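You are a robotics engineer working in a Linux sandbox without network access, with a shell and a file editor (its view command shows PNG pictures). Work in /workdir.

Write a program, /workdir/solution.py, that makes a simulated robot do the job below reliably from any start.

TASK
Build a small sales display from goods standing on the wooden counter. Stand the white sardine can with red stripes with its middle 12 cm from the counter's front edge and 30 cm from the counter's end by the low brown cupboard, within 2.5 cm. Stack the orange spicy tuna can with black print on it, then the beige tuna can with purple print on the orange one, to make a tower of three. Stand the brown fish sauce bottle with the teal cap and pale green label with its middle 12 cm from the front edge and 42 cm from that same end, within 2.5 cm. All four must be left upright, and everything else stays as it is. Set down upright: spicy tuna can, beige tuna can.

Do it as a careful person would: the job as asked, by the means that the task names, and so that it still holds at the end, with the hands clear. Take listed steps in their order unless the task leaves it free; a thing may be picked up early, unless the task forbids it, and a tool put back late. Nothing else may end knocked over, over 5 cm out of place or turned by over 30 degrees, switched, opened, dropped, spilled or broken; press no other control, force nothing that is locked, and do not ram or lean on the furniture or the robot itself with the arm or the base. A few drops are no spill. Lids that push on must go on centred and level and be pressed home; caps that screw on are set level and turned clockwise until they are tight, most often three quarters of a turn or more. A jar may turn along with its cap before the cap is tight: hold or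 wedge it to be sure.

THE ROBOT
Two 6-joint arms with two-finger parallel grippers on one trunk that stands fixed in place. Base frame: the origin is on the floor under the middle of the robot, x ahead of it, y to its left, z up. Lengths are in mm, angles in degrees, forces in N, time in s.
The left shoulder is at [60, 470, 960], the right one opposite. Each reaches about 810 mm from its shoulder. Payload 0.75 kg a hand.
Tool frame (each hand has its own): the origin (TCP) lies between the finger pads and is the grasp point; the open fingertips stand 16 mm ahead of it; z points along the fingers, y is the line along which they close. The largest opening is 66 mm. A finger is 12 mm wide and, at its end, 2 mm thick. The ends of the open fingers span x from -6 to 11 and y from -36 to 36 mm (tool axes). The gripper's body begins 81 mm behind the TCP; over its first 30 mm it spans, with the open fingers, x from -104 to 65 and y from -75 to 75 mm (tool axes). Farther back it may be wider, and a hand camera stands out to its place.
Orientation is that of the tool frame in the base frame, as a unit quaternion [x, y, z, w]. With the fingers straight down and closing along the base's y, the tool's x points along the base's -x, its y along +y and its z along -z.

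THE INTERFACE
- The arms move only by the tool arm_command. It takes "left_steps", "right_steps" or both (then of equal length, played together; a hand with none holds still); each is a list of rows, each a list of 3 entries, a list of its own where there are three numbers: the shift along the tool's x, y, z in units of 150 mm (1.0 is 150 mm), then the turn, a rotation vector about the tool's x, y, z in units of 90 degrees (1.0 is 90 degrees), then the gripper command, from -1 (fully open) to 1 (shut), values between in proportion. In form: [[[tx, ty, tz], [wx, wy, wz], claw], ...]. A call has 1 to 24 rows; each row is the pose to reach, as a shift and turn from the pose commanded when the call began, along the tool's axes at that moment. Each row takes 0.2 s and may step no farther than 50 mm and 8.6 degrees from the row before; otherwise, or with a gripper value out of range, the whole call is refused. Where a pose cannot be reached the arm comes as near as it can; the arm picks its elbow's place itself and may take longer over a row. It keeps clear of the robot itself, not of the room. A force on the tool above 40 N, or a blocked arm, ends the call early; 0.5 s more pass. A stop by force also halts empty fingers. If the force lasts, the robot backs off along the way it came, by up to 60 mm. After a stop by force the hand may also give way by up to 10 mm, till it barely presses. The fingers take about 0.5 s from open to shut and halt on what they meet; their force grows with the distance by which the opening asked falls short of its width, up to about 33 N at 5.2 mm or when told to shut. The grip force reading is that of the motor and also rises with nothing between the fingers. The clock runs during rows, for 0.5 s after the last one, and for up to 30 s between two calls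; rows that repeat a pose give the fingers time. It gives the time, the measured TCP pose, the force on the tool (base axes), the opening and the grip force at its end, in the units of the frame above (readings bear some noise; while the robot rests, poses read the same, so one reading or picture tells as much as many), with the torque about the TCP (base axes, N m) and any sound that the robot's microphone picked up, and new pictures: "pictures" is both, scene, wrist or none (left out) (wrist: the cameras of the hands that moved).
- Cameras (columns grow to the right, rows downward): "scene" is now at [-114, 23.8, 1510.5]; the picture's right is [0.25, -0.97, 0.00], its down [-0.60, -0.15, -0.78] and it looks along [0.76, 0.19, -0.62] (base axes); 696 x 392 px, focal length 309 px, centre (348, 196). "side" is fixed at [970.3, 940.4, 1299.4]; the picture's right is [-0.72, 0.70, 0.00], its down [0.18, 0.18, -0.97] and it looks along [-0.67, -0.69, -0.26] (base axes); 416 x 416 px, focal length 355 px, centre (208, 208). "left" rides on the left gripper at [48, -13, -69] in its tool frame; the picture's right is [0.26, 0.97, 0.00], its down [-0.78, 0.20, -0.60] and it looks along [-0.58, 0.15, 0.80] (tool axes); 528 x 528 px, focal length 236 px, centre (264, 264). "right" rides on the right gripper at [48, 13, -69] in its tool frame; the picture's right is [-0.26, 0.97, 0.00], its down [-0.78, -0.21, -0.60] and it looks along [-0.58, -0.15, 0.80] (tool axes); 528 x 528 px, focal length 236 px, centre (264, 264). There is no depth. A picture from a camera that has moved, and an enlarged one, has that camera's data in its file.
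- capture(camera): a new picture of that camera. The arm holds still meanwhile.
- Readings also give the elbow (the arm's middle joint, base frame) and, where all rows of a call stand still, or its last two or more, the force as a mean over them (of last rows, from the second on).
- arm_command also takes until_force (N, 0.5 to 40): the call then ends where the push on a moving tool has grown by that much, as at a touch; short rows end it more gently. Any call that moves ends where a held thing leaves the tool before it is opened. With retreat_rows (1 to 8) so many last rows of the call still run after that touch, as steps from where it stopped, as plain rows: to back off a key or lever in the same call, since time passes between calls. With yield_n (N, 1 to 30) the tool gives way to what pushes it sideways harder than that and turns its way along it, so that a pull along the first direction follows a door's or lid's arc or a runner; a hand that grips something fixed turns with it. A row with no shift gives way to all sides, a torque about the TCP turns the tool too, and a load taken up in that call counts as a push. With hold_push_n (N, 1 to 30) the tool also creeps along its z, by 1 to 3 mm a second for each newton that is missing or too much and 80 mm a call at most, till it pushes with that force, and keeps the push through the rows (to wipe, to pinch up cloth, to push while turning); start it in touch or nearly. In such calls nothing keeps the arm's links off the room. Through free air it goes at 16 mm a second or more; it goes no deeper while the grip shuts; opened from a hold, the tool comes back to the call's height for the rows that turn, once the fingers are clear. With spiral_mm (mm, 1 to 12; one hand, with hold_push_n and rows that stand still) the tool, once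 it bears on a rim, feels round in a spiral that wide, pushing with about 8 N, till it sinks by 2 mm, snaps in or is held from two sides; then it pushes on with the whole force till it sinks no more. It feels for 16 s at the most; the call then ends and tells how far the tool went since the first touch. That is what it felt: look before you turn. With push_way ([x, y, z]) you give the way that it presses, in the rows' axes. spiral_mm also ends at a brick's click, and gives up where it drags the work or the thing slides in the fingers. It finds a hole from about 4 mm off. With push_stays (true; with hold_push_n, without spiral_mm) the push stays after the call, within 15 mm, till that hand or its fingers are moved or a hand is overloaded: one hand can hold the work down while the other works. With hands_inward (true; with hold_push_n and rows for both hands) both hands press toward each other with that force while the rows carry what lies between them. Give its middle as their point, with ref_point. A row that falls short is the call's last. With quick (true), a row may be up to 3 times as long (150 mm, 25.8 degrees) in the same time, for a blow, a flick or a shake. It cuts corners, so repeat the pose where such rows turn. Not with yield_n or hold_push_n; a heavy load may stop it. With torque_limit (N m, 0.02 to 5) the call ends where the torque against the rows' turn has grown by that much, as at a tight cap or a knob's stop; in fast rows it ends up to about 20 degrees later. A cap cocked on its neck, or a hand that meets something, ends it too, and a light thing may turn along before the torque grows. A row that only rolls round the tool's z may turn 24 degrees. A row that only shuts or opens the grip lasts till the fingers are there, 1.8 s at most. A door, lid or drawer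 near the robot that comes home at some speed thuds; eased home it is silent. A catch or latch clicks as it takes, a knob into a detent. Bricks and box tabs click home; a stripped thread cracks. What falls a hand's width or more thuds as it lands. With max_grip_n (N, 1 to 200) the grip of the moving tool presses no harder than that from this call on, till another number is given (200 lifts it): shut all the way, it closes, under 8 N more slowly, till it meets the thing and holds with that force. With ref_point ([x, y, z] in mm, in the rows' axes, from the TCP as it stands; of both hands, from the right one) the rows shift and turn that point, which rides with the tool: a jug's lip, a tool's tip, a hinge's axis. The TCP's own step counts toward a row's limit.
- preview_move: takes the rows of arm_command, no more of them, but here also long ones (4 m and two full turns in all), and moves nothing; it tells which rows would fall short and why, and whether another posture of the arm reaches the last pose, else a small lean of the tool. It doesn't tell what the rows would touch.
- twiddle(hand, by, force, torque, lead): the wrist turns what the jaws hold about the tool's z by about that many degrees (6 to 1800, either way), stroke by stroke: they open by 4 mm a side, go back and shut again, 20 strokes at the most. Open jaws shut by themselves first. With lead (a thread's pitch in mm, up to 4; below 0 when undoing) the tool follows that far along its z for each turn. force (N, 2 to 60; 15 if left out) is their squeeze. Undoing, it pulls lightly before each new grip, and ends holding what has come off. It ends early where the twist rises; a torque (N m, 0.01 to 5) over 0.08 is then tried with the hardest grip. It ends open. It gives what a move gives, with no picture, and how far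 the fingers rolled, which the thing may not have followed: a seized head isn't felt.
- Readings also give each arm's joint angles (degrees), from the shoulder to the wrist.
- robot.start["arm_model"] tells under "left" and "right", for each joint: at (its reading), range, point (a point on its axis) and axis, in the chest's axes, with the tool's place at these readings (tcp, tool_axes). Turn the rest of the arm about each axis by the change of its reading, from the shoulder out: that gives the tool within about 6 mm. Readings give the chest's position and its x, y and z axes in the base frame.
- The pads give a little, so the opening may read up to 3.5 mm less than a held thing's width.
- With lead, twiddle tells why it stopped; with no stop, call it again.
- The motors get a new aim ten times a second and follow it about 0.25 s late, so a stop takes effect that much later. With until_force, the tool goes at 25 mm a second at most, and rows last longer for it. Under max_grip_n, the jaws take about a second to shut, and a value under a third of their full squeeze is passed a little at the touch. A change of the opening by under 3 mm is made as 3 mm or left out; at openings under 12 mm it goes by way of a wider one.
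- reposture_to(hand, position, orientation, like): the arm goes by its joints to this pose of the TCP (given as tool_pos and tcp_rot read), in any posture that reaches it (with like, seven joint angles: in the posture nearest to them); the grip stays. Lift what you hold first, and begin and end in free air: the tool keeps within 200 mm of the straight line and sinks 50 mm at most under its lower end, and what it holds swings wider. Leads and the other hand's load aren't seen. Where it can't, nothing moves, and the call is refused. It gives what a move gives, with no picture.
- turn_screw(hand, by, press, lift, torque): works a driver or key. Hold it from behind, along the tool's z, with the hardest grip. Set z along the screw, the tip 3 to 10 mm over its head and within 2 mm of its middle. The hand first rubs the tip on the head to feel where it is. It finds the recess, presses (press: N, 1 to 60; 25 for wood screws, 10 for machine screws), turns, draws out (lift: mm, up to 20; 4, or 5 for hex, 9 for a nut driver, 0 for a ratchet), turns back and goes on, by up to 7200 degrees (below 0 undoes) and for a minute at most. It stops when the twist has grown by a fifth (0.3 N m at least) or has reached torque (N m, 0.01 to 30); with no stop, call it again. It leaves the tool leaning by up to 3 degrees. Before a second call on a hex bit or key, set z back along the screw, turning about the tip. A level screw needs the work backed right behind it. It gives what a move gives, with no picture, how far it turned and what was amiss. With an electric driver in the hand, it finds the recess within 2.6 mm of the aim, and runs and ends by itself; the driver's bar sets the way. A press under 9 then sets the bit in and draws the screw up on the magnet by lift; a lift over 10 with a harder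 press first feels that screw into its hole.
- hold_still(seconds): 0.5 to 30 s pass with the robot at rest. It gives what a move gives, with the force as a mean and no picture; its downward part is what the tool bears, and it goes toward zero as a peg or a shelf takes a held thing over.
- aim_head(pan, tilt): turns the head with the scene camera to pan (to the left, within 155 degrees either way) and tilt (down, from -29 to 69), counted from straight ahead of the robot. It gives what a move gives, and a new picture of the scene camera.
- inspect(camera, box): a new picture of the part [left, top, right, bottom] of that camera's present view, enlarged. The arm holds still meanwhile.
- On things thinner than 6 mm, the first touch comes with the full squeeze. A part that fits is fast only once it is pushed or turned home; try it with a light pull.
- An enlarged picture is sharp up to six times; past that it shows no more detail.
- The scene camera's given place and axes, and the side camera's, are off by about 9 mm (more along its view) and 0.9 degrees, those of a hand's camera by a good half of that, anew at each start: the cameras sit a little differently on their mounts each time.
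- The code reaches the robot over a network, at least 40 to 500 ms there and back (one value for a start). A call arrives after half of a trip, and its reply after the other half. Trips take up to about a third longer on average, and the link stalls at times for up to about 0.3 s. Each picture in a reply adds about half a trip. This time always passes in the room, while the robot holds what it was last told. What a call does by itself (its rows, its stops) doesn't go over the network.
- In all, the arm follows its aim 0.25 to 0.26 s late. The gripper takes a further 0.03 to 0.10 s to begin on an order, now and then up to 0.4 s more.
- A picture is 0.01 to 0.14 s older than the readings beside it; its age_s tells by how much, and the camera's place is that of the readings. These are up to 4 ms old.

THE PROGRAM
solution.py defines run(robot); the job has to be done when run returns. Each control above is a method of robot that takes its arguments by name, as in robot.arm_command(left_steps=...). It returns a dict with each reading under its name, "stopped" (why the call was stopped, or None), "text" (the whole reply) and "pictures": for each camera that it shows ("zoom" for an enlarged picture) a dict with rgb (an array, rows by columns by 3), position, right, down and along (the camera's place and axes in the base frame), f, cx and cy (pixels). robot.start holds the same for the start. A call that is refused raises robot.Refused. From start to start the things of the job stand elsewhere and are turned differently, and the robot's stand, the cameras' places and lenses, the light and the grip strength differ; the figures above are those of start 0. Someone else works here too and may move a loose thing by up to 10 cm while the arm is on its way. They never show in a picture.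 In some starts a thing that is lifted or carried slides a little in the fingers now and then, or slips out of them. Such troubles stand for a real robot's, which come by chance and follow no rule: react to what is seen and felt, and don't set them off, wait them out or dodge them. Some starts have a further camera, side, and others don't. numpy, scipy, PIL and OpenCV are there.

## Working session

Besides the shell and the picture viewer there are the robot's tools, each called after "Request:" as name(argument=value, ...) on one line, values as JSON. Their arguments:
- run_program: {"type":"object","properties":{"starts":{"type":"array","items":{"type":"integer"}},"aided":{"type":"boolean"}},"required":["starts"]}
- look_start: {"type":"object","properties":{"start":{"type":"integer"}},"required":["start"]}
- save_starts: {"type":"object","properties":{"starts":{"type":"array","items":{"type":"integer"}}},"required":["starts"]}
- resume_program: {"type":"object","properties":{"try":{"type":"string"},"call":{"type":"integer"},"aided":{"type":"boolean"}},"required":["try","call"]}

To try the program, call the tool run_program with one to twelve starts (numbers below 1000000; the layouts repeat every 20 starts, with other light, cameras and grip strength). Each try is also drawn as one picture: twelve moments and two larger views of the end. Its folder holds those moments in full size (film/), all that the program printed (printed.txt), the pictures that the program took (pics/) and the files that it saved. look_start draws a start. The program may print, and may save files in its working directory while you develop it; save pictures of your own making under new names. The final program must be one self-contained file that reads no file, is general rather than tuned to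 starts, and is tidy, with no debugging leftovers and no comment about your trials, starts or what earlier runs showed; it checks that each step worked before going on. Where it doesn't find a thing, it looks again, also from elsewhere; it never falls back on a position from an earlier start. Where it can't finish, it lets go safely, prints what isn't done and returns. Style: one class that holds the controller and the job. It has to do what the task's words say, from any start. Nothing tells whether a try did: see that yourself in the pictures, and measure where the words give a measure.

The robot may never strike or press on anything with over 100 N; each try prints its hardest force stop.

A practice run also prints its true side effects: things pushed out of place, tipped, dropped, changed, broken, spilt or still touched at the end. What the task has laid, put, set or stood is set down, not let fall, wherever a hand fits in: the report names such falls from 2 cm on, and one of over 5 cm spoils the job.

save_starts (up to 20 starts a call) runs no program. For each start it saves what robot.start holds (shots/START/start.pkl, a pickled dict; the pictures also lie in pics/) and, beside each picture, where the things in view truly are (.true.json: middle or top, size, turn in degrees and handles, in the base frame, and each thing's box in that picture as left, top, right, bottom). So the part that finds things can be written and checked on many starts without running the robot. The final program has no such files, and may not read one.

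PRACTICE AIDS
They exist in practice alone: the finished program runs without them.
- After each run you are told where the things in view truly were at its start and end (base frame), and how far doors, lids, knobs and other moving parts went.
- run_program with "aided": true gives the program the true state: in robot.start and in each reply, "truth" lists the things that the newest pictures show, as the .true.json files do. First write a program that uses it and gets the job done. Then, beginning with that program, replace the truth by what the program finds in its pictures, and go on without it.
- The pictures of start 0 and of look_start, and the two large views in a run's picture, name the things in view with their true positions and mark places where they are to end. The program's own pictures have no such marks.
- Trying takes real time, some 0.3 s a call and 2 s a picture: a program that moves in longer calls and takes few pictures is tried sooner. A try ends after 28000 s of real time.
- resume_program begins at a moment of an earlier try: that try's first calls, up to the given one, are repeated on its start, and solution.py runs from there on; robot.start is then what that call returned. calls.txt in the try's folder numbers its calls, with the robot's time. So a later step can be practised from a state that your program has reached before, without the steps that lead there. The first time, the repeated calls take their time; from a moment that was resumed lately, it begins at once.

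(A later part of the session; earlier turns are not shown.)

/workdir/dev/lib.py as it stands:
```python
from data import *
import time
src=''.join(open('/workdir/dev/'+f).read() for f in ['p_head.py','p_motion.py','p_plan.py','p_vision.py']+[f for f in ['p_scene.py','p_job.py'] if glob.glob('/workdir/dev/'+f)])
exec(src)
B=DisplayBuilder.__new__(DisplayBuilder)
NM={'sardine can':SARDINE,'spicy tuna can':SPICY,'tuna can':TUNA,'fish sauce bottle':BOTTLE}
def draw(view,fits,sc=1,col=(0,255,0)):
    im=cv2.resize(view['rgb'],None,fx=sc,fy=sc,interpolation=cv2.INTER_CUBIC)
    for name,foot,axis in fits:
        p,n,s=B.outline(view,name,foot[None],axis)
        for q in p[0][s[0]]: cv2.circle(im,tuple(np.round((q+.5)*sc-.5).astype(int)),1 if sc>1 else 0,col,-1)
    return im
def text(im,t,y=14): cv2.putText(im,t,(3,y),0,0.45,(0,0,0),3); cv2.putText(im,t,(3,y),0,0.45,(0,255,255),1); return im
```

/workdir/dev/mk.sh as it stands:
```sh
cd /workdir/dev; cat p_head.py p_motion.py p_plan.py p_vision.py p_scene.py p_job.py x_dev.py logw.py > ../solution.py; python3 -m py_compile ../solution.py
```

```bash
cd /workdir; cat dev/p_vision.py
```

```text
    # ------------------------------------------------------------------ outlines in pictures

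    @staticmethod
    def project(view, points):
        d = np.asarray(points, float) - view["position"]
        depth = np.maximum(d @ view["along"], 1.0)
        return np.stack([view["cx"] - 0.5 + view["f"] * (d @ view["right"]) / depth,
                         view["cy"] - 0.5 + view["f"] * (d @ view["down"]) / depth], axis=-1)

    @staticmethod
    def on_counter(view, pixels):
        """Where the rays through the pixels meet the counter's top."""
        uv = (np.asarray(pixels, float) + 0.5 - [view["cx"], view["cy"]]) / view["f"]
        rays = view["along"] + uv[..., :1] * view["right"] + uv[..., 1:] * view["down"]
        return view["position"] + rays * (COUNTER_Z - view["position"][2]) / np.minimum(rays[..., 2:], -1e-3)

    @staticmethod
    def sample(image, pixels):
        flat = pixels.reshape(-1, pixels.shape[-2], 2).astype(np.float32)
        values = cv2.remap(image, flat[..., 0], flat[..., 1], cv2.INTER_LINEAR)
        return values.reshape(pixels.shape[:-1] + image.shape[2:])

    @staticmethod
    def prepare(picture, hidden=None):
        """A picture with its colour gradients, and a map per direction of how near an edge is."""
        view = dict(picture)
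        lab = cv2.cvtColor(picture["rgb"].astype(np.float32) / 255, cv2.COLOR_RGB2Lab)
        lab = cv2.GaussianBlur(lab, (0, 0), 0.9)
        gx, gy = cv2.Sobel(lab, -1, 1, 0, scale=0.125), cv2.Sobel(lab, -1, 0, 1, scale=0.125)
        xx, yy, xy = (gx * gx).sum(2), (gy * gy).sum(2), (gx * gy).sum(2)
        power = np.hypot(xx - yy, 2 * xy)
        angle = 0.5 * np.arctan2(2 * xy, xx - yy)
        floor = max(0.5, 6.0 * float(np.percentile(power, 35)))
        grid = np.mgrid[:power.shape[0], :power.shape[1]].astype(np.float32)
        ridge = power / (power + floor)
        for way in (1, -1):
            ridge *= power >= cv2.remap(power, grid[1] + way * np.cos(angle), grid[0] + way * np.sin(angle), cv2.INTER_LINEAR)
        usable = np.ones(power.shape, np.float32) if hidden is None else (~hidden).astype(np.float32)
        near = []
        for k in range(12):
            facing = ridge * usable * np.cos(angle - k * np.pi / 12) ** 16
            near.append(cv2.GaussianBlur(cv2.dilate(facing, np.ones((5, 5))), (0, 0), 1.5))
        near = np.array(near)
        grey = np.log(picture["rgb"].astype(np.float32).sum(2) + 30.0)
        grey = cv2.GaussianBlur(grey, (0, 0), 2.5) - cv2.GaussianBlur(grey, (0, 0), 10.0)
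        view.update(grey=grey, tensor=np.dstack([xx, yy, xy]), floor=floor, usable=usable, near=near - 0.7 * near.mean(0))
        return view

    def outline(self, view, name, feet, axes):
        """Pixels, unit normals and visibility of points on a good's outline and rings, for many poses at once."""
        marks = []
        for (h0, r0), (h1, r1) in SIDES[name]:
            for t, way in itertools.product(np.linspace(0, 1, 2 + int((h1 - h0) / 4)), (-1, 1)):
                marks.append((h0 + t * (h1 - h0), r0 + t * (r1 - r0), (r1 - r0) / (h1 - h0), way, 0))
        for height, radius in RINGS[name]:
            marks += [(height, radius, 0, way, 1) for way in np.linspace(-0.8, 0.8, 12)]
        marks += [(HEIGHT[name], TOP_RADIUS[name], 0, way, 2) for way in np.linspace(-1, 1, 26, endpoint=False)]
        height, radius, slope, way, kind = np.array(marks).T
        axes = np.broadcast_to(axes, feet.shape)[:, None]
        to_eye = view["position"] - feet[:, None]
        eye_height = (to_eye * axes).sum(-1)
        front = to_eye - eye_height[..., None] * axes
        distance = np.linalg.norm(front, axis=-1) + 1e-6
        front = front / distance[..., None]
        aside = np.cross(axes, front)
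        rim = np.arccos(np.clip((radius + slope * (eye_height - height)) / distance, -1, 1))
        angle = way * np.where(kind == 2, np.pi, rim)
        cos, sin = np.cos(angle)[..., None], np.sin(angle)[..., None]
        outward = cos * front + sin * aside
        points = feet[:, None] + height[:, None] * axes + radius[:, None] * outward
        tangents = np.where(kind[:, None] == 0, axes + slope[:, None] * outward, cos * aside - sin * front)
        pixels = self.project(view, points)
        normals = (self.project(view, points + 0.1 * tangents) - pixels)[..., ::-1] * [1, -1]
        normals /= np.linalg.norm(normals, axis=-1, keepdims=True) + 1e-9
        from_above = eye_height > height
        seen = (kind != 2) | np.where(from_above, np.abs(angle) > 0.8 * rim, np.abs(angle) < 0.9 * rim)
        seen &= (pixels > 2).all(-1) & (pixels < np.array(view["usable"].shape[::-1]) - 3).all(-1)
        return pixels, normals, seen

    def rough_scores(self, view, name, feet, axes):
        scores, axes = [], np.broadcast_to(axes, feet.shape)
        for i in range(0, len(feet), 2000):
            pixels, normals, seen = self.outline(view, name, feet[i:i + 2000], axes[i:i + 2000])
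            u, v = np.moveaxis(np.rint(pixels * seen[..., None]).astype(int), -1, 0)
            way = np.rint(np.arctan2(normals[..., 1], normals[..., 0]) * 12 / np.pi).astype(int) % 12
            weight = seen * view["usable"][v, u]
            scores.append((view["near"][way, v, u] * weight).sum(1) / np.maximum(weight.sum(1), 0.6 * seen.shape[1]))
        return np.concatenate(scores)

    def edge_offsets(self, view, pixels, normals, reach):
        """Offset along its normal to the likeliest edge near each pixel, and that edge's clarity (0 to 1)."""
        steps = np.arange(-2 * reach - 1, 2 * reach + 1.01, 0.5)
        line = pixels[:, None] + steps[:, None] * normals[:, None]
        xx, yy, xy = np.moveaxis(self.sample(view["tensor"], line), -1, 0)
        nx, ny = normals[:, :1], normals[:, 1:]
        power = np.maximum(xx * nx * nx + yy * ny * ny + 2 * xy * nx * ny, 0)
        clarity = power / (power + view["floor"]) * (power / (xx + yy + 1e-6)) ** 4
        clarity *= self.sample(view["usable"], line) > 0.99
        strength = np.sqrt(power)
        before, here, after = strength[:, :-2], strength[:, 1:-1], strength[:, 2:]
        offsets = steps[1:-1] + 0.25 * np.clip((before - after) / np.minimum(before - 2 * here + after, -1e-6), -1, 1)
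        clarity = clarity[:, 1:-1] * (here >= before) * (here > after)
        best = np.argmax(clarity * np.exp(-0.5 * (offsets / reach) ** 2), axis=1)
        rows = np.arange(len(pixels))
        return offsets[rows, best], clarity[rows, best]

    def refine(self, view, name, foot, axis, shift, lean):
        """Draws a pose onto the picture's edges; shift (mm, per axis) and lean (degrees) say how free it is.

        Returns the share of the outline that lies on edges, the foot and the axis.
        """
        side = np.linalg.svd(axis[None])[2][1:]
        half = 0.5 * HEIGHT[name]
        spread = np.r_[np.broadcast_to(shift, 3), lean, lean]

        def poses(changes):
            axes = axis + np.radians(changes[:, 3:]) @ side
            axes /= np.linalg.norm(axes, axis=1, keepdims=True)
            return foot + half * axis + changes[:, :3] - half * axes, axes

        change = np.zeros(5)
        for reach in (4.0, 3.0, 3.0, 2.0, 2.0, 1.5, 1.5, 1.0, 1.0):
            pixels, normals, seen = self.outline(view, name, *poses(change + np.vstack([np.zeros(5), 0.1 * np.eye(5)])))
            offsets, clarity = self.edge_offsets(view, pixels[0], normals[0], reach)
            slopes = ((pixels[1:] - pixels[0]) * normals[0]).sum(-1).T * 10
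            step = np.zeros(5)
            for _ in range(4):
                weight = seen[0] * clarity / (1 + ((offsets - slopes @ step) / (0.6 * reach)) ** 2) ** 2 / (2 * reach) ** 2
                step = np.linalg.solve((slopes.T * weight) @ slopes + np.diag(spread ** -2),
                                       (slopes.T * weight) @ offsets - change / spread ** 2)
            change += step
        counted = seen[0] * (self.sample(view["usable"], pixels[:1])[0] > 0.99)
        on_edge = clarity * np.exp(-0.5 * (offsets - slopes @ step) ** 2)
        feet, axes = poses(change[None])
        return (on_edge * counted).sum() / max(counted.sum(), 0.5 * len(counted)), feet[0], axes[0]

    @staticmethod
    def peaks(scores, places, count, apart):
        """Indices of the best scores whose places lie apart."""
        scores, chosen = scores.copy(), []
        while len(chosen) < count and np.isfinite(scores.max()):
            chosen.append(int(np.argmax(scores)))
            scores[np.linalg.norm(places - places[chosen[-1]], axis=1) < apart] = -np.inf
        return chosen

    def fit_near(self, view, name, foot, axis, reach, lean=6.0):
        """The best (score, foot, axis) of a good within about reach (mm) and lean (degrees) of the given pose."""
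        middle = foot + 0.5 * HEIGHT[name] * axis
        sight = middle - view["position"]
        step = max(3.5 * np.linalg.norm(sight) / view["f"], reach / 14)
        frame = np.linalg.svd(sight[None])[2]
        across = np.arange(-(reach // step), reach // step + 1) * step
        depths = np.linspace(-reach, reach, 2 * int(reach / (0.045 * np.linalg.norm(sight))) + 3)
        shifts = np.array(list(itertools.product(depths, across, across)))
        shifts = shifts[np.linalg.norm(shifts, axis=1) < 1.25 * reach]
        rolls = np.linspace(-lean, lean, 2 * int(lean / 5) + 1) if lean >= 5 else [0.0]
        rolls = Rotation.from_rotvec(np.outer(rolls, frame[0]), degrees=True)
        axes = np.repeat(rolls.apply(axis), len(shifts), axis=0)
        shifts = np.tile(shifts, (len(rolls), 1))
        feet = middle + shifts @ frame - 0.5 * HEIGHT[name] * axes
        scores = self.rough_scores(view, name, feet, axes)
        starts = self.peaks(scores, shifts * [0.4, 1, 1], 6, 1.6 * step)
        return max((self.refine(view, name, feet[i], axes[i], 15.0, lean) for i in starts), key=lambda fit: fit[0])

    def print_at(self, view, points):
        """A label's print at points laid out as (heights, angles), and which of them show."""
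        pixels = self.project(view, points)
        return self.sample(view["grey"], pixels), self.sample(view["usable"], pixels) > 0.99

    @staticmethod
    def likeness(first, second):
        """Correlation of two prints where both show, apart from the light that falls on each angle."""
        shown = first[1] & second[1]
        count = np.maximum(shown.sum(-2, keepdims=True), 1)
        a, b = (shown * (values - (values * shown).sum(-2, keepdims=True) / count) for values in (first[0], second[0]))
        total = lambda values: values.sum((-2, -1))
        share = np.minimum(1.0, total(shown) / (0.45 * total(first[1]) + 1))
        return share * total(a * b) / np.sqrt(total(a * a) * total(b * b) + 1e-6)

    @staticmethod
    def label_grid(name, foot, axis, eye):
        """Points on the part of a good's straight side that faces the eye, as (heights, angles)."""
        front = eye - foot - ((eye - foot) @ axis) * axis
        front /= np.linalg.norm(front)
        angles = np.linspace(-0.85, 0.85, 15)[:, None]
        ring = RADIUS * (np.cos(angles) * front + np.sin(angles) * np.cross(axis, front))
        return foot + np.arange(2.0, min(HEIGHT[name], 92.0) - 1.0, 2.0)[:, None, None] * axis + ring

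    def find_slip(self, view, tcp, axes, gripped, grid, known):
        """(score, foot, axis) of a held good in the tool frame, given its pose, label grid and print at the grip."""
        name, foot, axis = gripped
        ways = np.array([axis, np.cross([0.0, 1.0, 0.0], axis)])

        def moves(slips):
            turns = Rotation.from_euler("y", slips[:, 2:], degrees=True).as_matrix()
            return turns, np.einsum("nij,nj->ni", turns, slips[:, :2] @ ways)

        def scores(slips):
            turns, shifts = moves(slips)
            turns, shifts = axes @ turns, tcp + shifts @ axes.T
            prints = self.print_at(view, np.einsum("nij,haj->nhai", turns, grid) + shifts[:, None, None])
            outlines = self.rough_scores(view, name, turns @ foot + shifts, turns @ axis)
            return self.likeness(known, prints) + outlines - np.abs(slips) @ [0.001, 0.008, 0.005]

        slips = np.array(list(itertools.product(np.arange(-40.0, 9.0, 2.0), np.arange(-12.0, 13.0, 3.0), np.arange(-32.0, 33.0, 4.0))))
        slip = slips[np.argmax(np.concatenate([scores(part) for part in np.array_split(slips, 8)]))]
        for scale in (1.0, 1.0, 0.5, 0.25):
            slips = slip + scale * np.array(list(itertools.product(range(-2, 3), repeat=3))) * [0.7, 1.0, 1.3]
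            slip = slips[np.argmax(scores(slips))]
        turns, shifts = moves(slip[None])
        return scores(slip[None])[0], turns[0] @ foot + shifts[0], turns[0] @ axis

    def blot(self, picture, hulls):
        """The mask of the picture that convex bodies, each given by its corner points, cover."""
        mask = np.zeros(picture["rgb"].shape[:2], np.uint8)
        for points in hulls:
            if np.min((points - picture["position"]) @ picture["along"]) > 5.0:
                pixels = np.clip(self.project(picture, points), -8000, 8000)
                cv2.fillConvexPoly(mask, cv2.convexHull(np.rint(pixels).astype(np.int32)), 1)
        return mask > 0

    @staticmethod
    def hull(name, foot, axis, margin=1.5):
        angles = np.linspace(0, 2 * np.pi, 24, endpoint=False)
        ring = np.column_stack([np.cos(angles), np.sin(angles)]) @ np.linalg.svd(axis[None])[2][1:]
        levels = ((0.0, RADIUS), (min(HEIGHT[name], 100.0), RADIUS), (HEIGHT[name], TOP_RADIUS[name]))
        return np.vstack([foot + height * axis + (radius + margin) * ring for height, radius in levels])

    @staticmethod
    def tint(rgb):
        """Redness, blueness and brightness of colours, as logarithms."""
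        red, green, blue = np.moveaxis(np.log(np.asarray(rgb, float) + 8.0), -1, 0)
        return np.stack([red - green, blue - green, green], axis=-1)

    def tint_at(self, view, points):
        """The median redness and blueness at those of the points that show, or None."""
        pixels = self.project(view, points.reshape(1, -1, 3))
        shown = self.sample(view["usable"], pixels)[0] > 0.99
        return np.median(self.tint(self.sample(view["rgb"], pixels)[0][shown]), axis=0)[:2] if shown.sum() > 8 else None

    def has_colour(self, view, name, foot, axis):
        """Whether the plain part of a good at this pose has that good's colour rather than another's."""
        front = view["position"] - foot
        front -= (front @ axis) * axis
        front /= np.linalg.norm(front)
        angles = np.linspace(-1.1, 1.1, 24)[:, None]
        ring = TOP_RADIUS[name] * (np.cos(angles) * front + np.sin(angles) * np.cross(axis, front))
        heights = HEIGHT[name] - (np.linspace(3, 12, 5) if name == BOTTLE else np.linspace(8, 17, 5))
        label = self.tint_at(view, foot + heights[:, None, None] * axis + ring)
        angles = np.linspace(0, 2 * np.pi, 40)
        ring = np.column_stack([np.cos(angles), np.sin(angles), 0 * angles])
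        wood = self.tint_at(view, np.r_[foot[:2], COUNTER_Z] + np.array([45.0, 60.0, 75.0])[:, None, None] * ring)
        if wood is not None and foot[2] < COUNTER_Z + 45.0:
            self.woods[view["camera"]].append(wood)
        if label is None or not self.woods[view["camera"]]:
            return False
        wood = np.median(self.woods[view["camera"]], axis=0)
        self.debug_tint = label - wood
        return name == min(TINT, key=lambda other: np.linalg.norm(label - wood - TINT[other]))
```

```bash
cd /workdir; cat dev/p_scene.py dev/x_dev.py dev/logw.py
```

```text
    # ------------------------------------------------------------------ the head's view

    def find_corner(self, picture):
        """The counter's front corner by the cupboard and the ways in from its front edge and its end, or None."""
        xs, ys = np.arange(120.0, 760.0, 2.0), np.arange(-420.0, 640.0, 2.0)
        plane = np.stack(np.broadcast_arrays(xs[:, None], ys[None], COUNTER_Z), axis=-1)
        colours = self.tint(self.sample(cv2.GaussianBlur(picture["rgb"], (0, 0), 0.7), self.project(picture, plane)))
        warm = (colours[..., 0] > 0.05) & (colours[..., 1] < -0.12)
        if warm.sum() < 5000:
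            return None
        level = np.percentile(colours[..., 2][warm], 75)
        top = cv2.morphologyEx((warm & (colours[..., 2] > level - 0.5)).astype(np.uint8), cv2.MORPH_OPEN, np.ones((7, 7)))
        _, labels, stats, _ = cv2.connectedComponentsWithStats(top)
        if len(stats) < 2:
            return None
        top = labels == 1 + np.argmax(stats[1:, cv2.CC_STAT_AREA])
        columns = np.flatnonzero(top.sum(0) > 30)
        front = np.column_stack([xs[top.argmax(0)[columns]], ys[columns]])
        rows = np.flatnonzero((xs > np.median(front[:, 0]) + 10) & (xs < np.median(front[:, 0]) + 290) & top.any(1))
        end = np.column_stack([xs[rows], ys[::-1][top[:, ::-1].argmax(1)[rows]]])
        lines = [self.sharpen_edge(picture, points, np.array(outward))
                 for points, outward in ((front, (-1.0, 0.0)), (end, (0.0, 1.0)))]
        if any(line is None for line in lines) or abs(lines[0][0] @ lines[1][0]) > 0.1:
            return None
        corner = np.linalg.solve([lines[0][0], lines[1][0]], [lines[0][1], lines[1][1]])
        return np.r_[corner, COUNTER_Z], np.r_[-lines[0][0], 0.0], np.r_[-lines[1][0], 0.0]

    def sharpen_edge(self, picture, points, outward):
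        """The line (outward normal, offset) near the points on the counter where its bright top ends, or None."""
        if len(points) < 40:
            return None
        steps = np.arange(-14.0, 14.1, 0.5)
        across = np.column_stack([points[:, :1] + steps * outward[0], points[:, 1:] + steps * outward[1]])
        across = np.dstack([*np.split(across, 2, axis=1), np.full((len(points), len(steps)), COUNTER_Z)])
        brightness = self.sample(picture["rgb"].astype(np.float32).sum(2), self.project(picture, across))
        fall = -np.gradient(cv2.GaussianBlur(brightness, (0, 0), 2.0, sigmaY=0.5), axis=1)
        edge = points + steps[fall.argmax(1)][:, None] * outward
        along, out = edge @ [outward[1], -outward[0]], edge @ outward
        half = len(edge) // 2
        slope = np.median((out[half:2 * half] - out[:half]) / (along[half:2 * half] - along[:half]))
        close = np.abs(out - slope * along - np.median(out - slope * along)) < 3.0
        if close.mean() < 0.5:
            return None
        slope, offset = np.polyfit(along[close], out[close], 1)
        normal = outward - slope * np.array([outward[1], -outward[0]])
        return normal / np.linalg.norm(normal), offset / np.linalg.norm(normal)

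    def counter_point(self, inward, lengthwise):
        return self.corner + np.multiply.outer(inward, self.inward) + np.multiply.outer(lengthwise, self.lengthwise)

    def lifted(self, picture):
        return dict(picture, camera="scene", position=picture["position"] + self.head_lift * UP)

    def enlarge(self, camera, whole, points, least):
        """A new picture of the part of a camera's whole view round the points, at least that many pixels wide."""
        pixels = self.project(whole, points)
        size = np.array(whole["rgb"].shape[1::-1], float)
        half = np.maximum((pixels.max(0) - pixels.min(0)) / 2 + 4, least / 2 * size / size[0])
        half = np.minimum(half, size / 2)
        middle = np.clip((pixels.max(0) + pixels.min(0)) / 2, half, size - half)
        return self.call("inspect", camera=camera, box=np.r_[middle - half, middle + half].tolist())["pictures"]["zoom"]

    def head_zoom(self, points):
        return self.lifted(self.enlarge("scene", self.lifted(self.head), points, self.head["rgb"].shape[1] / 5))

    def overview(self):
        floor = self.counter_point(np.array([-30.0, -30.0, 340.0, 340.0]), np.array([-40.0, 820.0, -40.0, 820.0]))
        return self.head_zoom(np.vstack([floor, floor[2:] + 170.0 * UP]))

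    def find_counter(self):
        """Turns the head to the counter, measures its corner, and sets the head's height by the goods' known sizes."""
        for pan, tilt in ((0.0, 47.0), (15.0, 52.0), (-10.0, 42.0)):
            self.head = self.call("aim_head", pan=pan, tilt=tilt)["pictures"]["scene"]
            edges = self.find_corner(self.head)
            if edges:
                break
        else:
            raise RuntimeError("the counter's corner is not to be seen")
        self.corner, self.inward, self.lengthwise = edges
        picture = self.overview()
        self.corner, self.inward, self.lengthwise = self.find_corner(picture) or edges
        sinks = []
        for name in (BOTTLE, SPICY, SARDINE, TUNA):
            fit = self.search_by_head(picture, name)
            if fit:
                self.goods[name] = self.rest_on(*fit, COUNTER_Z)
                sinks.append(COUNTER_Z - fit[0][2])
        self.say("sinks", np.array(sinks))
        if len(sinks) > 1:
            eye = self.head["position"]
            self.head_lift = float(np.clip(np.median(sinks), -30.0, 30.0))
            scale = 1 + self.head_lift / (eye[2] - COUNTER_Z)
            spread = lambda point: np.r_[eye[:2] + (point - eye)[:2] * scale, point[2]]
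            self.corner = spread(self.corner)
            self.goods = {name: (spread(foot), axis) for name, (foot, axis) in self.goods.items()}

    def rest_on(self, foot, axis, height):
        """A pose seen by the head, slid along the line of sight to rest upright at that height."""
        middle = foot + 44.0 * axis
        sight = middle - self.lifted(self.head)["position"]
        return middle + sight * (height + 44.0 - middle[2]) / sight[2] - 44.0 * UP, UP

    def in_front(self, picture, name, foot):
        """Hulls of the other known goods that are nearer to the camera than that place."""
        distance = lambda point: np.linalg.norm(point - picture["position"])
        return [self.hull(other, *pose) for other, pose in self.goods.items()
                if other != name and distance(pose[0]) < distance(foot)]

    def confirm_by_head(self, name, foot, axis, reach):
        """The (foot, axis) of a good near this pose, from an enlarged picture; None if it isn't there."""
        picture = self.head_zoom(self.hull(name, foot, axis, margin=reach))
        view = self.prepare(picture, self.blot(picture, self.in_front(picture, name, foot)))
        score, foot, axis = self.fit_near(view, name, foot, axis, reach, lean=2.0)
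        coloured = self.has_colour(view, name, foot, axis)
        self.say("head", name, round(score, 2), foot, coloured, getattr(self, "debug_tint", 0) * 100, fit=(name, foot, axis))
        return (foot, axis) if score > 0.42 and coloured else None

    def candidates(self, picture, name, feet, axes, hulls):
        """The likeliest poses of a good among the given ones that also have its colour, best first."""
        view = self.prepare(picture, self.blot(picture, hulls))
        axes = np.broadcast_to(axes, feet.shape)
        starts = self.peaks(self.rough_scores(view, name, feet, axes), feet + 44.0 * axes, 12, 15.0)
        fits = [self.refine(view, name, feet[i], axes[i], 8.0, 2.0) for i in starts]
        fits = [fit for fit in fits if fit[0] > 0.25 and self.has_colour(view, name, *fit[1:])]
        return sorted(fits, key=lambda fit: -fit[0])

    def free_places(self, name, step):
        """A grid over the counter's working part, without the places where other goods stand."""
        grid = np.array(list(itertools.product(np.arange(10.0, 390.0, step), np.arange(10.0, 850.0, step))))
        places = self.counter_point(*grid.T)
        for other, (foot, _) in self.goods.items():
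            if other != name:
                places = places[np.linalg.norm((places - foot)[:, :2], axis=1) > 46.0]
        return places

    def search_by_head(self, picture, name):
        others = [self.hull(other, *pose) for other, pose in self.goods.items() if other != name]
        for _, foot, axis in self.candidates(picture, name, self.free_places(name, 4.0), UP, others)[:3]:
            fit = self.confirm_by_head(name, foot, axis, 14.0)
            if fit:
                return fit
        return None

    def survey(self):
        """Checks each good where it should be, and searches the counter for those that aren't there."""
        eye = self.head["position"]
        for name in sorted(self.goods, key=lambda name: np.linalg.norm(self.goods[name][0] - eye)):
            foot, axis = self.goods.pop(name)
            fit = self.confirm_by_head(name, foot, axis, 26.0)
            if fit:
                self.goods[name] = self.rest_on(*fit, foot[2])
        missing = [name for name in (BOTTLE, SPICY, SARDINE, TUNA) if name not in self.goods]
        picture = self.overview() if missing else None
        for name in missing:
            fit = self.search_by_head(picture, name)
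            if fit:
                self.goods[name] = self.rest_on(*fit, COUNTER_Z)

    # ------------------------------------------------------------------ the hands' cameras

    def find_fingertips(self, picture, expected):
        """The pixels of the two dark fingertips against the wall, near the expected ones; None if they don't show."""
        red = cv2.GaussianBlur(picture["rgb"][..., 0].astype(np.float32), (0, 0), 0.6)
        gap = (expected[1] - expected[0]) / np.linalg.norm(expected[1] - expected[0])
        ahead = np.array([gap[1], -gap[0]])
        middle = np.rint(expected.mean(0)).astype(int)
        wall = np.median(red[middle[1] - 15:middle[1] + 15, middle[0] - 40:middle[0] + 40])
        dark = cv2.morphologyEx((red < 0.52 * wall).astype(np.uint8), cv2.MORPH_OPEN, np.ones((3, 3)))
        labels = cv2.connectedComponents(dark)[1]
        tips = []
        for way, tip in zip((1, -1), expected):
            u, v = np.rint(tip - way * 55 * gap - 45 * ahead).astype(int)
            patch = labels[v - 20:v + 20, u - 20:u + 20]
            if not patch.any():
                return None
            pixels = np.argwhere(labels == np.bincount(patch[patch > 0]).argmax())[:, ::-1]
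            pixels = pixels[np.linalg.norm(pixels - tip, axis=1) < 65]
            if not len(pixels):
                return None
            forward = pixels @ (ahead + way * 0.25 * gap)
            tips.append(pixels[forward > forward.max() - 0.8].mean(0))
        return np.array(tips)

    def calibrate_hand(self, side):
        """Finds from the fingertips where the hand's camera truly sits on its mount."""
        tcp, axes = self.park_pose(side)
        for extra in (0.0, 6.0, -6.0, 15.0):
            if extra:
                self.travel(side, (tcp, self.hand_axes(self.heading_of(axes), 35.0 + extra)))
            picture = self.call("capture", camera=side)["pictures"][side]
            here, turn = self.pose(side)
            corners = here + FINGERTIPS @ turn.T
            tips = self.find_fingertips(picture, self.project(picture, corners))
            if tips is not None:
                fit = least_squares(lambda t: (self.project(picture, corners - turn @ t) - tips).ravel(), np.zeros(3))
                self.say("mount", side, fit.x, fit.fun)
                if np.abs(fit.fun).max() < 2.0 and np.linalg.norm(fit.x) < 30.0:
                    self.mount[side] = fit.x
                    return
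        raise RuntimeError(f"the {side} fingertips are not to be seen")

    def hand_view(self, side, picture=None, hulls=()):
        """A prepared picture of a hand's camera, at its true place on the hand and with the fingers masked."""
        picture = picture or self.call("capture", camera=side)["pictures"][side]
        tcp, axes = self.pose(side)
        picture = dict(picture, camera=side, position=picture["position"] + axes @ self.mount[side])
        inner = self.now[side + "_finger_gap"] / 2
        finger = np.array([[x, inner + y, z] for z, xs, ys in ((17, (-8, 9), (-0.5, 4)), (-50, (-21, 21), (-0.5, 38)))
                           for x in xs for y in ys])
        fingers = [tcp + (finger * [1, way, 1]) @ axes.T for way in (-1, 1)]
        return self.prepare(picture, self.blot(picture, fingers + list(hulls)))

    def offset(self, side, places):
        """What to add to places as the head sees them to get them in this arm's readings."""
        sightings = self.sightings[side] or self.sightings[OTHER[side]] or [(UP, np.zeros(3))]
        seen_at, shifts = map(np.array, zip(*sightings))
        weights = (np.linalg.norm(places[..., None, :] - seen_at, axis=-1) + 40.0) ** -2
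        return weights @ shifts / weights.sum(-1, keepdims=True)

    def note_sighting(self, side, place, reading):
        kept = [s for s in self.sightings[side] if np.linalg.norm(s[0] - place) > 30.0]
        self.sightings[side] = kept + [(place, reading - place)]

    def say(self, *a, **k):
        np.set_printoptions(precision=1, suppress=True, linewidth=200)
        print(f"{self.now['t']:.0f} #{sum(1 for e in self.robot.log if e[0] != 'note') - 1}", *a)
        if 'view' in k:
            v = k.pop('view'); k['cam'] = {x: v[x] for x in ('position', 'right', 'down', 'along', 'f', 'cx', 'cy')}; k['usable'] = v['usable'] > 0
        if k:
            self.robot.note(tag=a[0], text=' '.join(map(str, a)), lift=self.head_lift, **k)


def run(robot):
    import traceback
    r = _Log(robot)
    try:
        DisplayBuilder(r).build()
    except Exception:
        print(traceback.format_exc())
    finally:
        r.save()


import pickle as _pk
class _Log:
    def __init__(s,robot):
        s._r=robot; s.start=robot.start; s.Refused=robot.Refused; s.log=[('start',{},robot.start)]; s.truth={}; s._u(robot.start)
    def _u(s,o):
        for t in o.get('truth') or []: s.truth[t['name']]=t
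    def __getattr__(s,n):
        f=getattr(s._r,n)
        def g(**k):
            o=f(**k); s.log.append((n,k,o)); s._u(o); return o
        return g
    def note(s,**k): s.log.append(('note',k,{}))
    def save(s): _pk.dump(s.log,open('log.pkl','wb'))
_out=open('out.txt','a',buffering=1)
import builtins as _b
def print(*a,**k): _b.print(*a,**k,file=_out)
```

```bash
cd /workdir; sed -n 18,85p dev/p_job.py; cat dev/show.py; sh dev/mk.sh
```

```text
    def holds(self, side):
        return 44.0 < self.now[side + "_finger_gap"] < 60.0

    def withdraw(self, side, distance=95.0):
        """Opens the hand gently and draws it back along its fingers."""
        if self.claw[side] > -1.0:
            self.set_claw(side, -0.6, -0.8, -1.0, -1.0)
        tcp, axes = self.pose(side)
        if distance > 40.0:
            self.nudge(side, tcp - 32.0 * axes[:, 2], step=8.0)
        if distance > 0.0:
            self.travel(side, (tcp - distance * axes[:, 2], axes))

    def steer_to(self, plan):
        """Brings the open hand round a good by its camera, in stages.

        Returns the good's foot and axis in the arm's readings and the turn by which the hand's true axes
        differ from the read ones; or draws back and returns None.
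        """
        side, name, axes = plan.side, plan.name, plan.axes
        (place, true_axis), height = self.goods[name], GRIP_HEIGHT[name]
        foot, axis = place + self.offset(side, place), true_axis
        has_room = lambda back: self.room(side, self.standoff(foot + height * axis, axes, back)[None], axes[None], (name,)) > 15.0
        stages = [next(filter(has_room, (150.0, 125.0)), 100.0), 75.0, 36.0, 0.0]
        leans = []
        for _ in range(9):
            back = stages[0]
            target = self.standoff(foot + height * axis, axes, back)
            if not leans:
                stopped = not self.go(side, (target, axes))
            elif np.linalg.norm(target - self.pose(side)[0]) > 20.0:
                stopped = self.travel(side, (target, axes), step=20.0 if back > 60.0 else 10.0)
            else:
                stopped = None
            self.last_seen = None
            if stopped or (back < 60.0 and self.settle(side, target, 2.0, 4.0)):
                break
            view = self.hand_view(side)
            reach, lean = (48.0, 7.0) if not leans else (18.0 if back > 60.0 else 10.0, 3.0)
            score, seen, axis = self.fit_near(view, name, foot, axis, reach, lean)
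            tcp, turn = self.pose(side)
            miss = turn.T @ (seen + height * axis - tcp)
            self.say("look", side, name, back, round(score, 2), "miss", miss, "lean", np.degrees(axis - true_axis), "jump", seen - foot, fit=(name, seen, axis), view=view)
            middle = seen + 44.0 * axis - self.offset(side, place)
            if score < 0.43 or self.gap_to_goods(middle[None], 0.0, (name,)) < 10.0:
                break
            self.last_seen = (side, name, seen + height * (axis - true_axis))
            if np.linalg.norm(seen - foot) > (32.0 if self.sightings[side] else 45.0):
                break
            foot = seen
            leans.append(turn.T @ (axis - true_axis))
            if back > 60.0:
                along = plan.axes.T @ true_axis + np.mean(leans, axis=0)
                axes = plan.axes @ Rotation.from_euler("z", np.clip(math.atan2(-along[1], -along[0]), -0.17, 0.17)).as_matrix()
            if back > 60.0 or (back > 0.0 and abs(miss[1]) < 5.0):
                stages.pop(0)
            elif back == 0.0 and abs(miss[1]) < 3.0 and np.linalg.norm(miss) < 7.0:
                self.note_sighting(side, place, self.last_seen[2])
                self.last_seen = None
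                return foot, axis, self.turn_between(turn.T @ true_axis + np.mean(leans, axis=0), turn.T @ true_axis)
        if leans:
            tcp, turn = self.pose(side)
            self.withdraw(side, 95.0 - (foot + height * axis - tcp) @ turn[:, 2])
        return None

    def take(self, plan):
        """Grips a good, notes how it sits in the hand and lifts it; tells whether it was gripped."""
# usage: show.py run tagregex out [cols] [scale] [from-call] [to-call]
from lib import *
import sys,re
run=sys.argv[1] if sys.argv[1].startswith('/') else sorted(glob.glob('/workdir/runs/'+sys.argv[1]+'*'))[-1]
L=pickle.load(open(run+'/log.pkl','rb'))
cols=int(sys.argv[4]) if len(sys.argv)>4 else 3; sc=float(sys.argv[5]) if len(sys.argv)>5 else 1.0
lo=int(sys.argv[6]) if len(sys.argv)>6 else 0; hi=int(sys.argv[7]) if len(sys.argv)>7 else 10**6
pic=None; ims=[]; n=-1
for c,k,o in L:
    if c!='note':
        n+=1
        for cn,p in (o.get('pictures') or {}).items():
            pic=p
            if sys.argv[2]=='all' and lo<=n<=hi: ims.append(text(cv2.resize(p['rgb'],None,fx=sc,fy=sc,interpolation=cv2.INTER_AREA),f'#{n} {c} {cn}'))
        continue
    if re.match(sys.argv[2],k['text']) and lo<=n<=hi:
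        v=dict(pic)
        if 'cam' in k: v.update(k['cam']); v['usable']=k['usable'].astype(np.float32)
        else: v['position']=v['position']+k['lift']*UP; v['usable']=np.ones(v['rgb'].shape[:2],np.float32)
        v['rgb']=(v['rgb']*(0.6+0.4*v['usable'][...,None])).astype(np.uint8)
        im=draw(v,[k[f] for f in ('fit','fit2') if f in k],sc=sc)
        ims.append(text(im,f'#{n} '+k['text'][:70]))
print(len(ims)); sheet(ims,cols,sys.argv[3])
```

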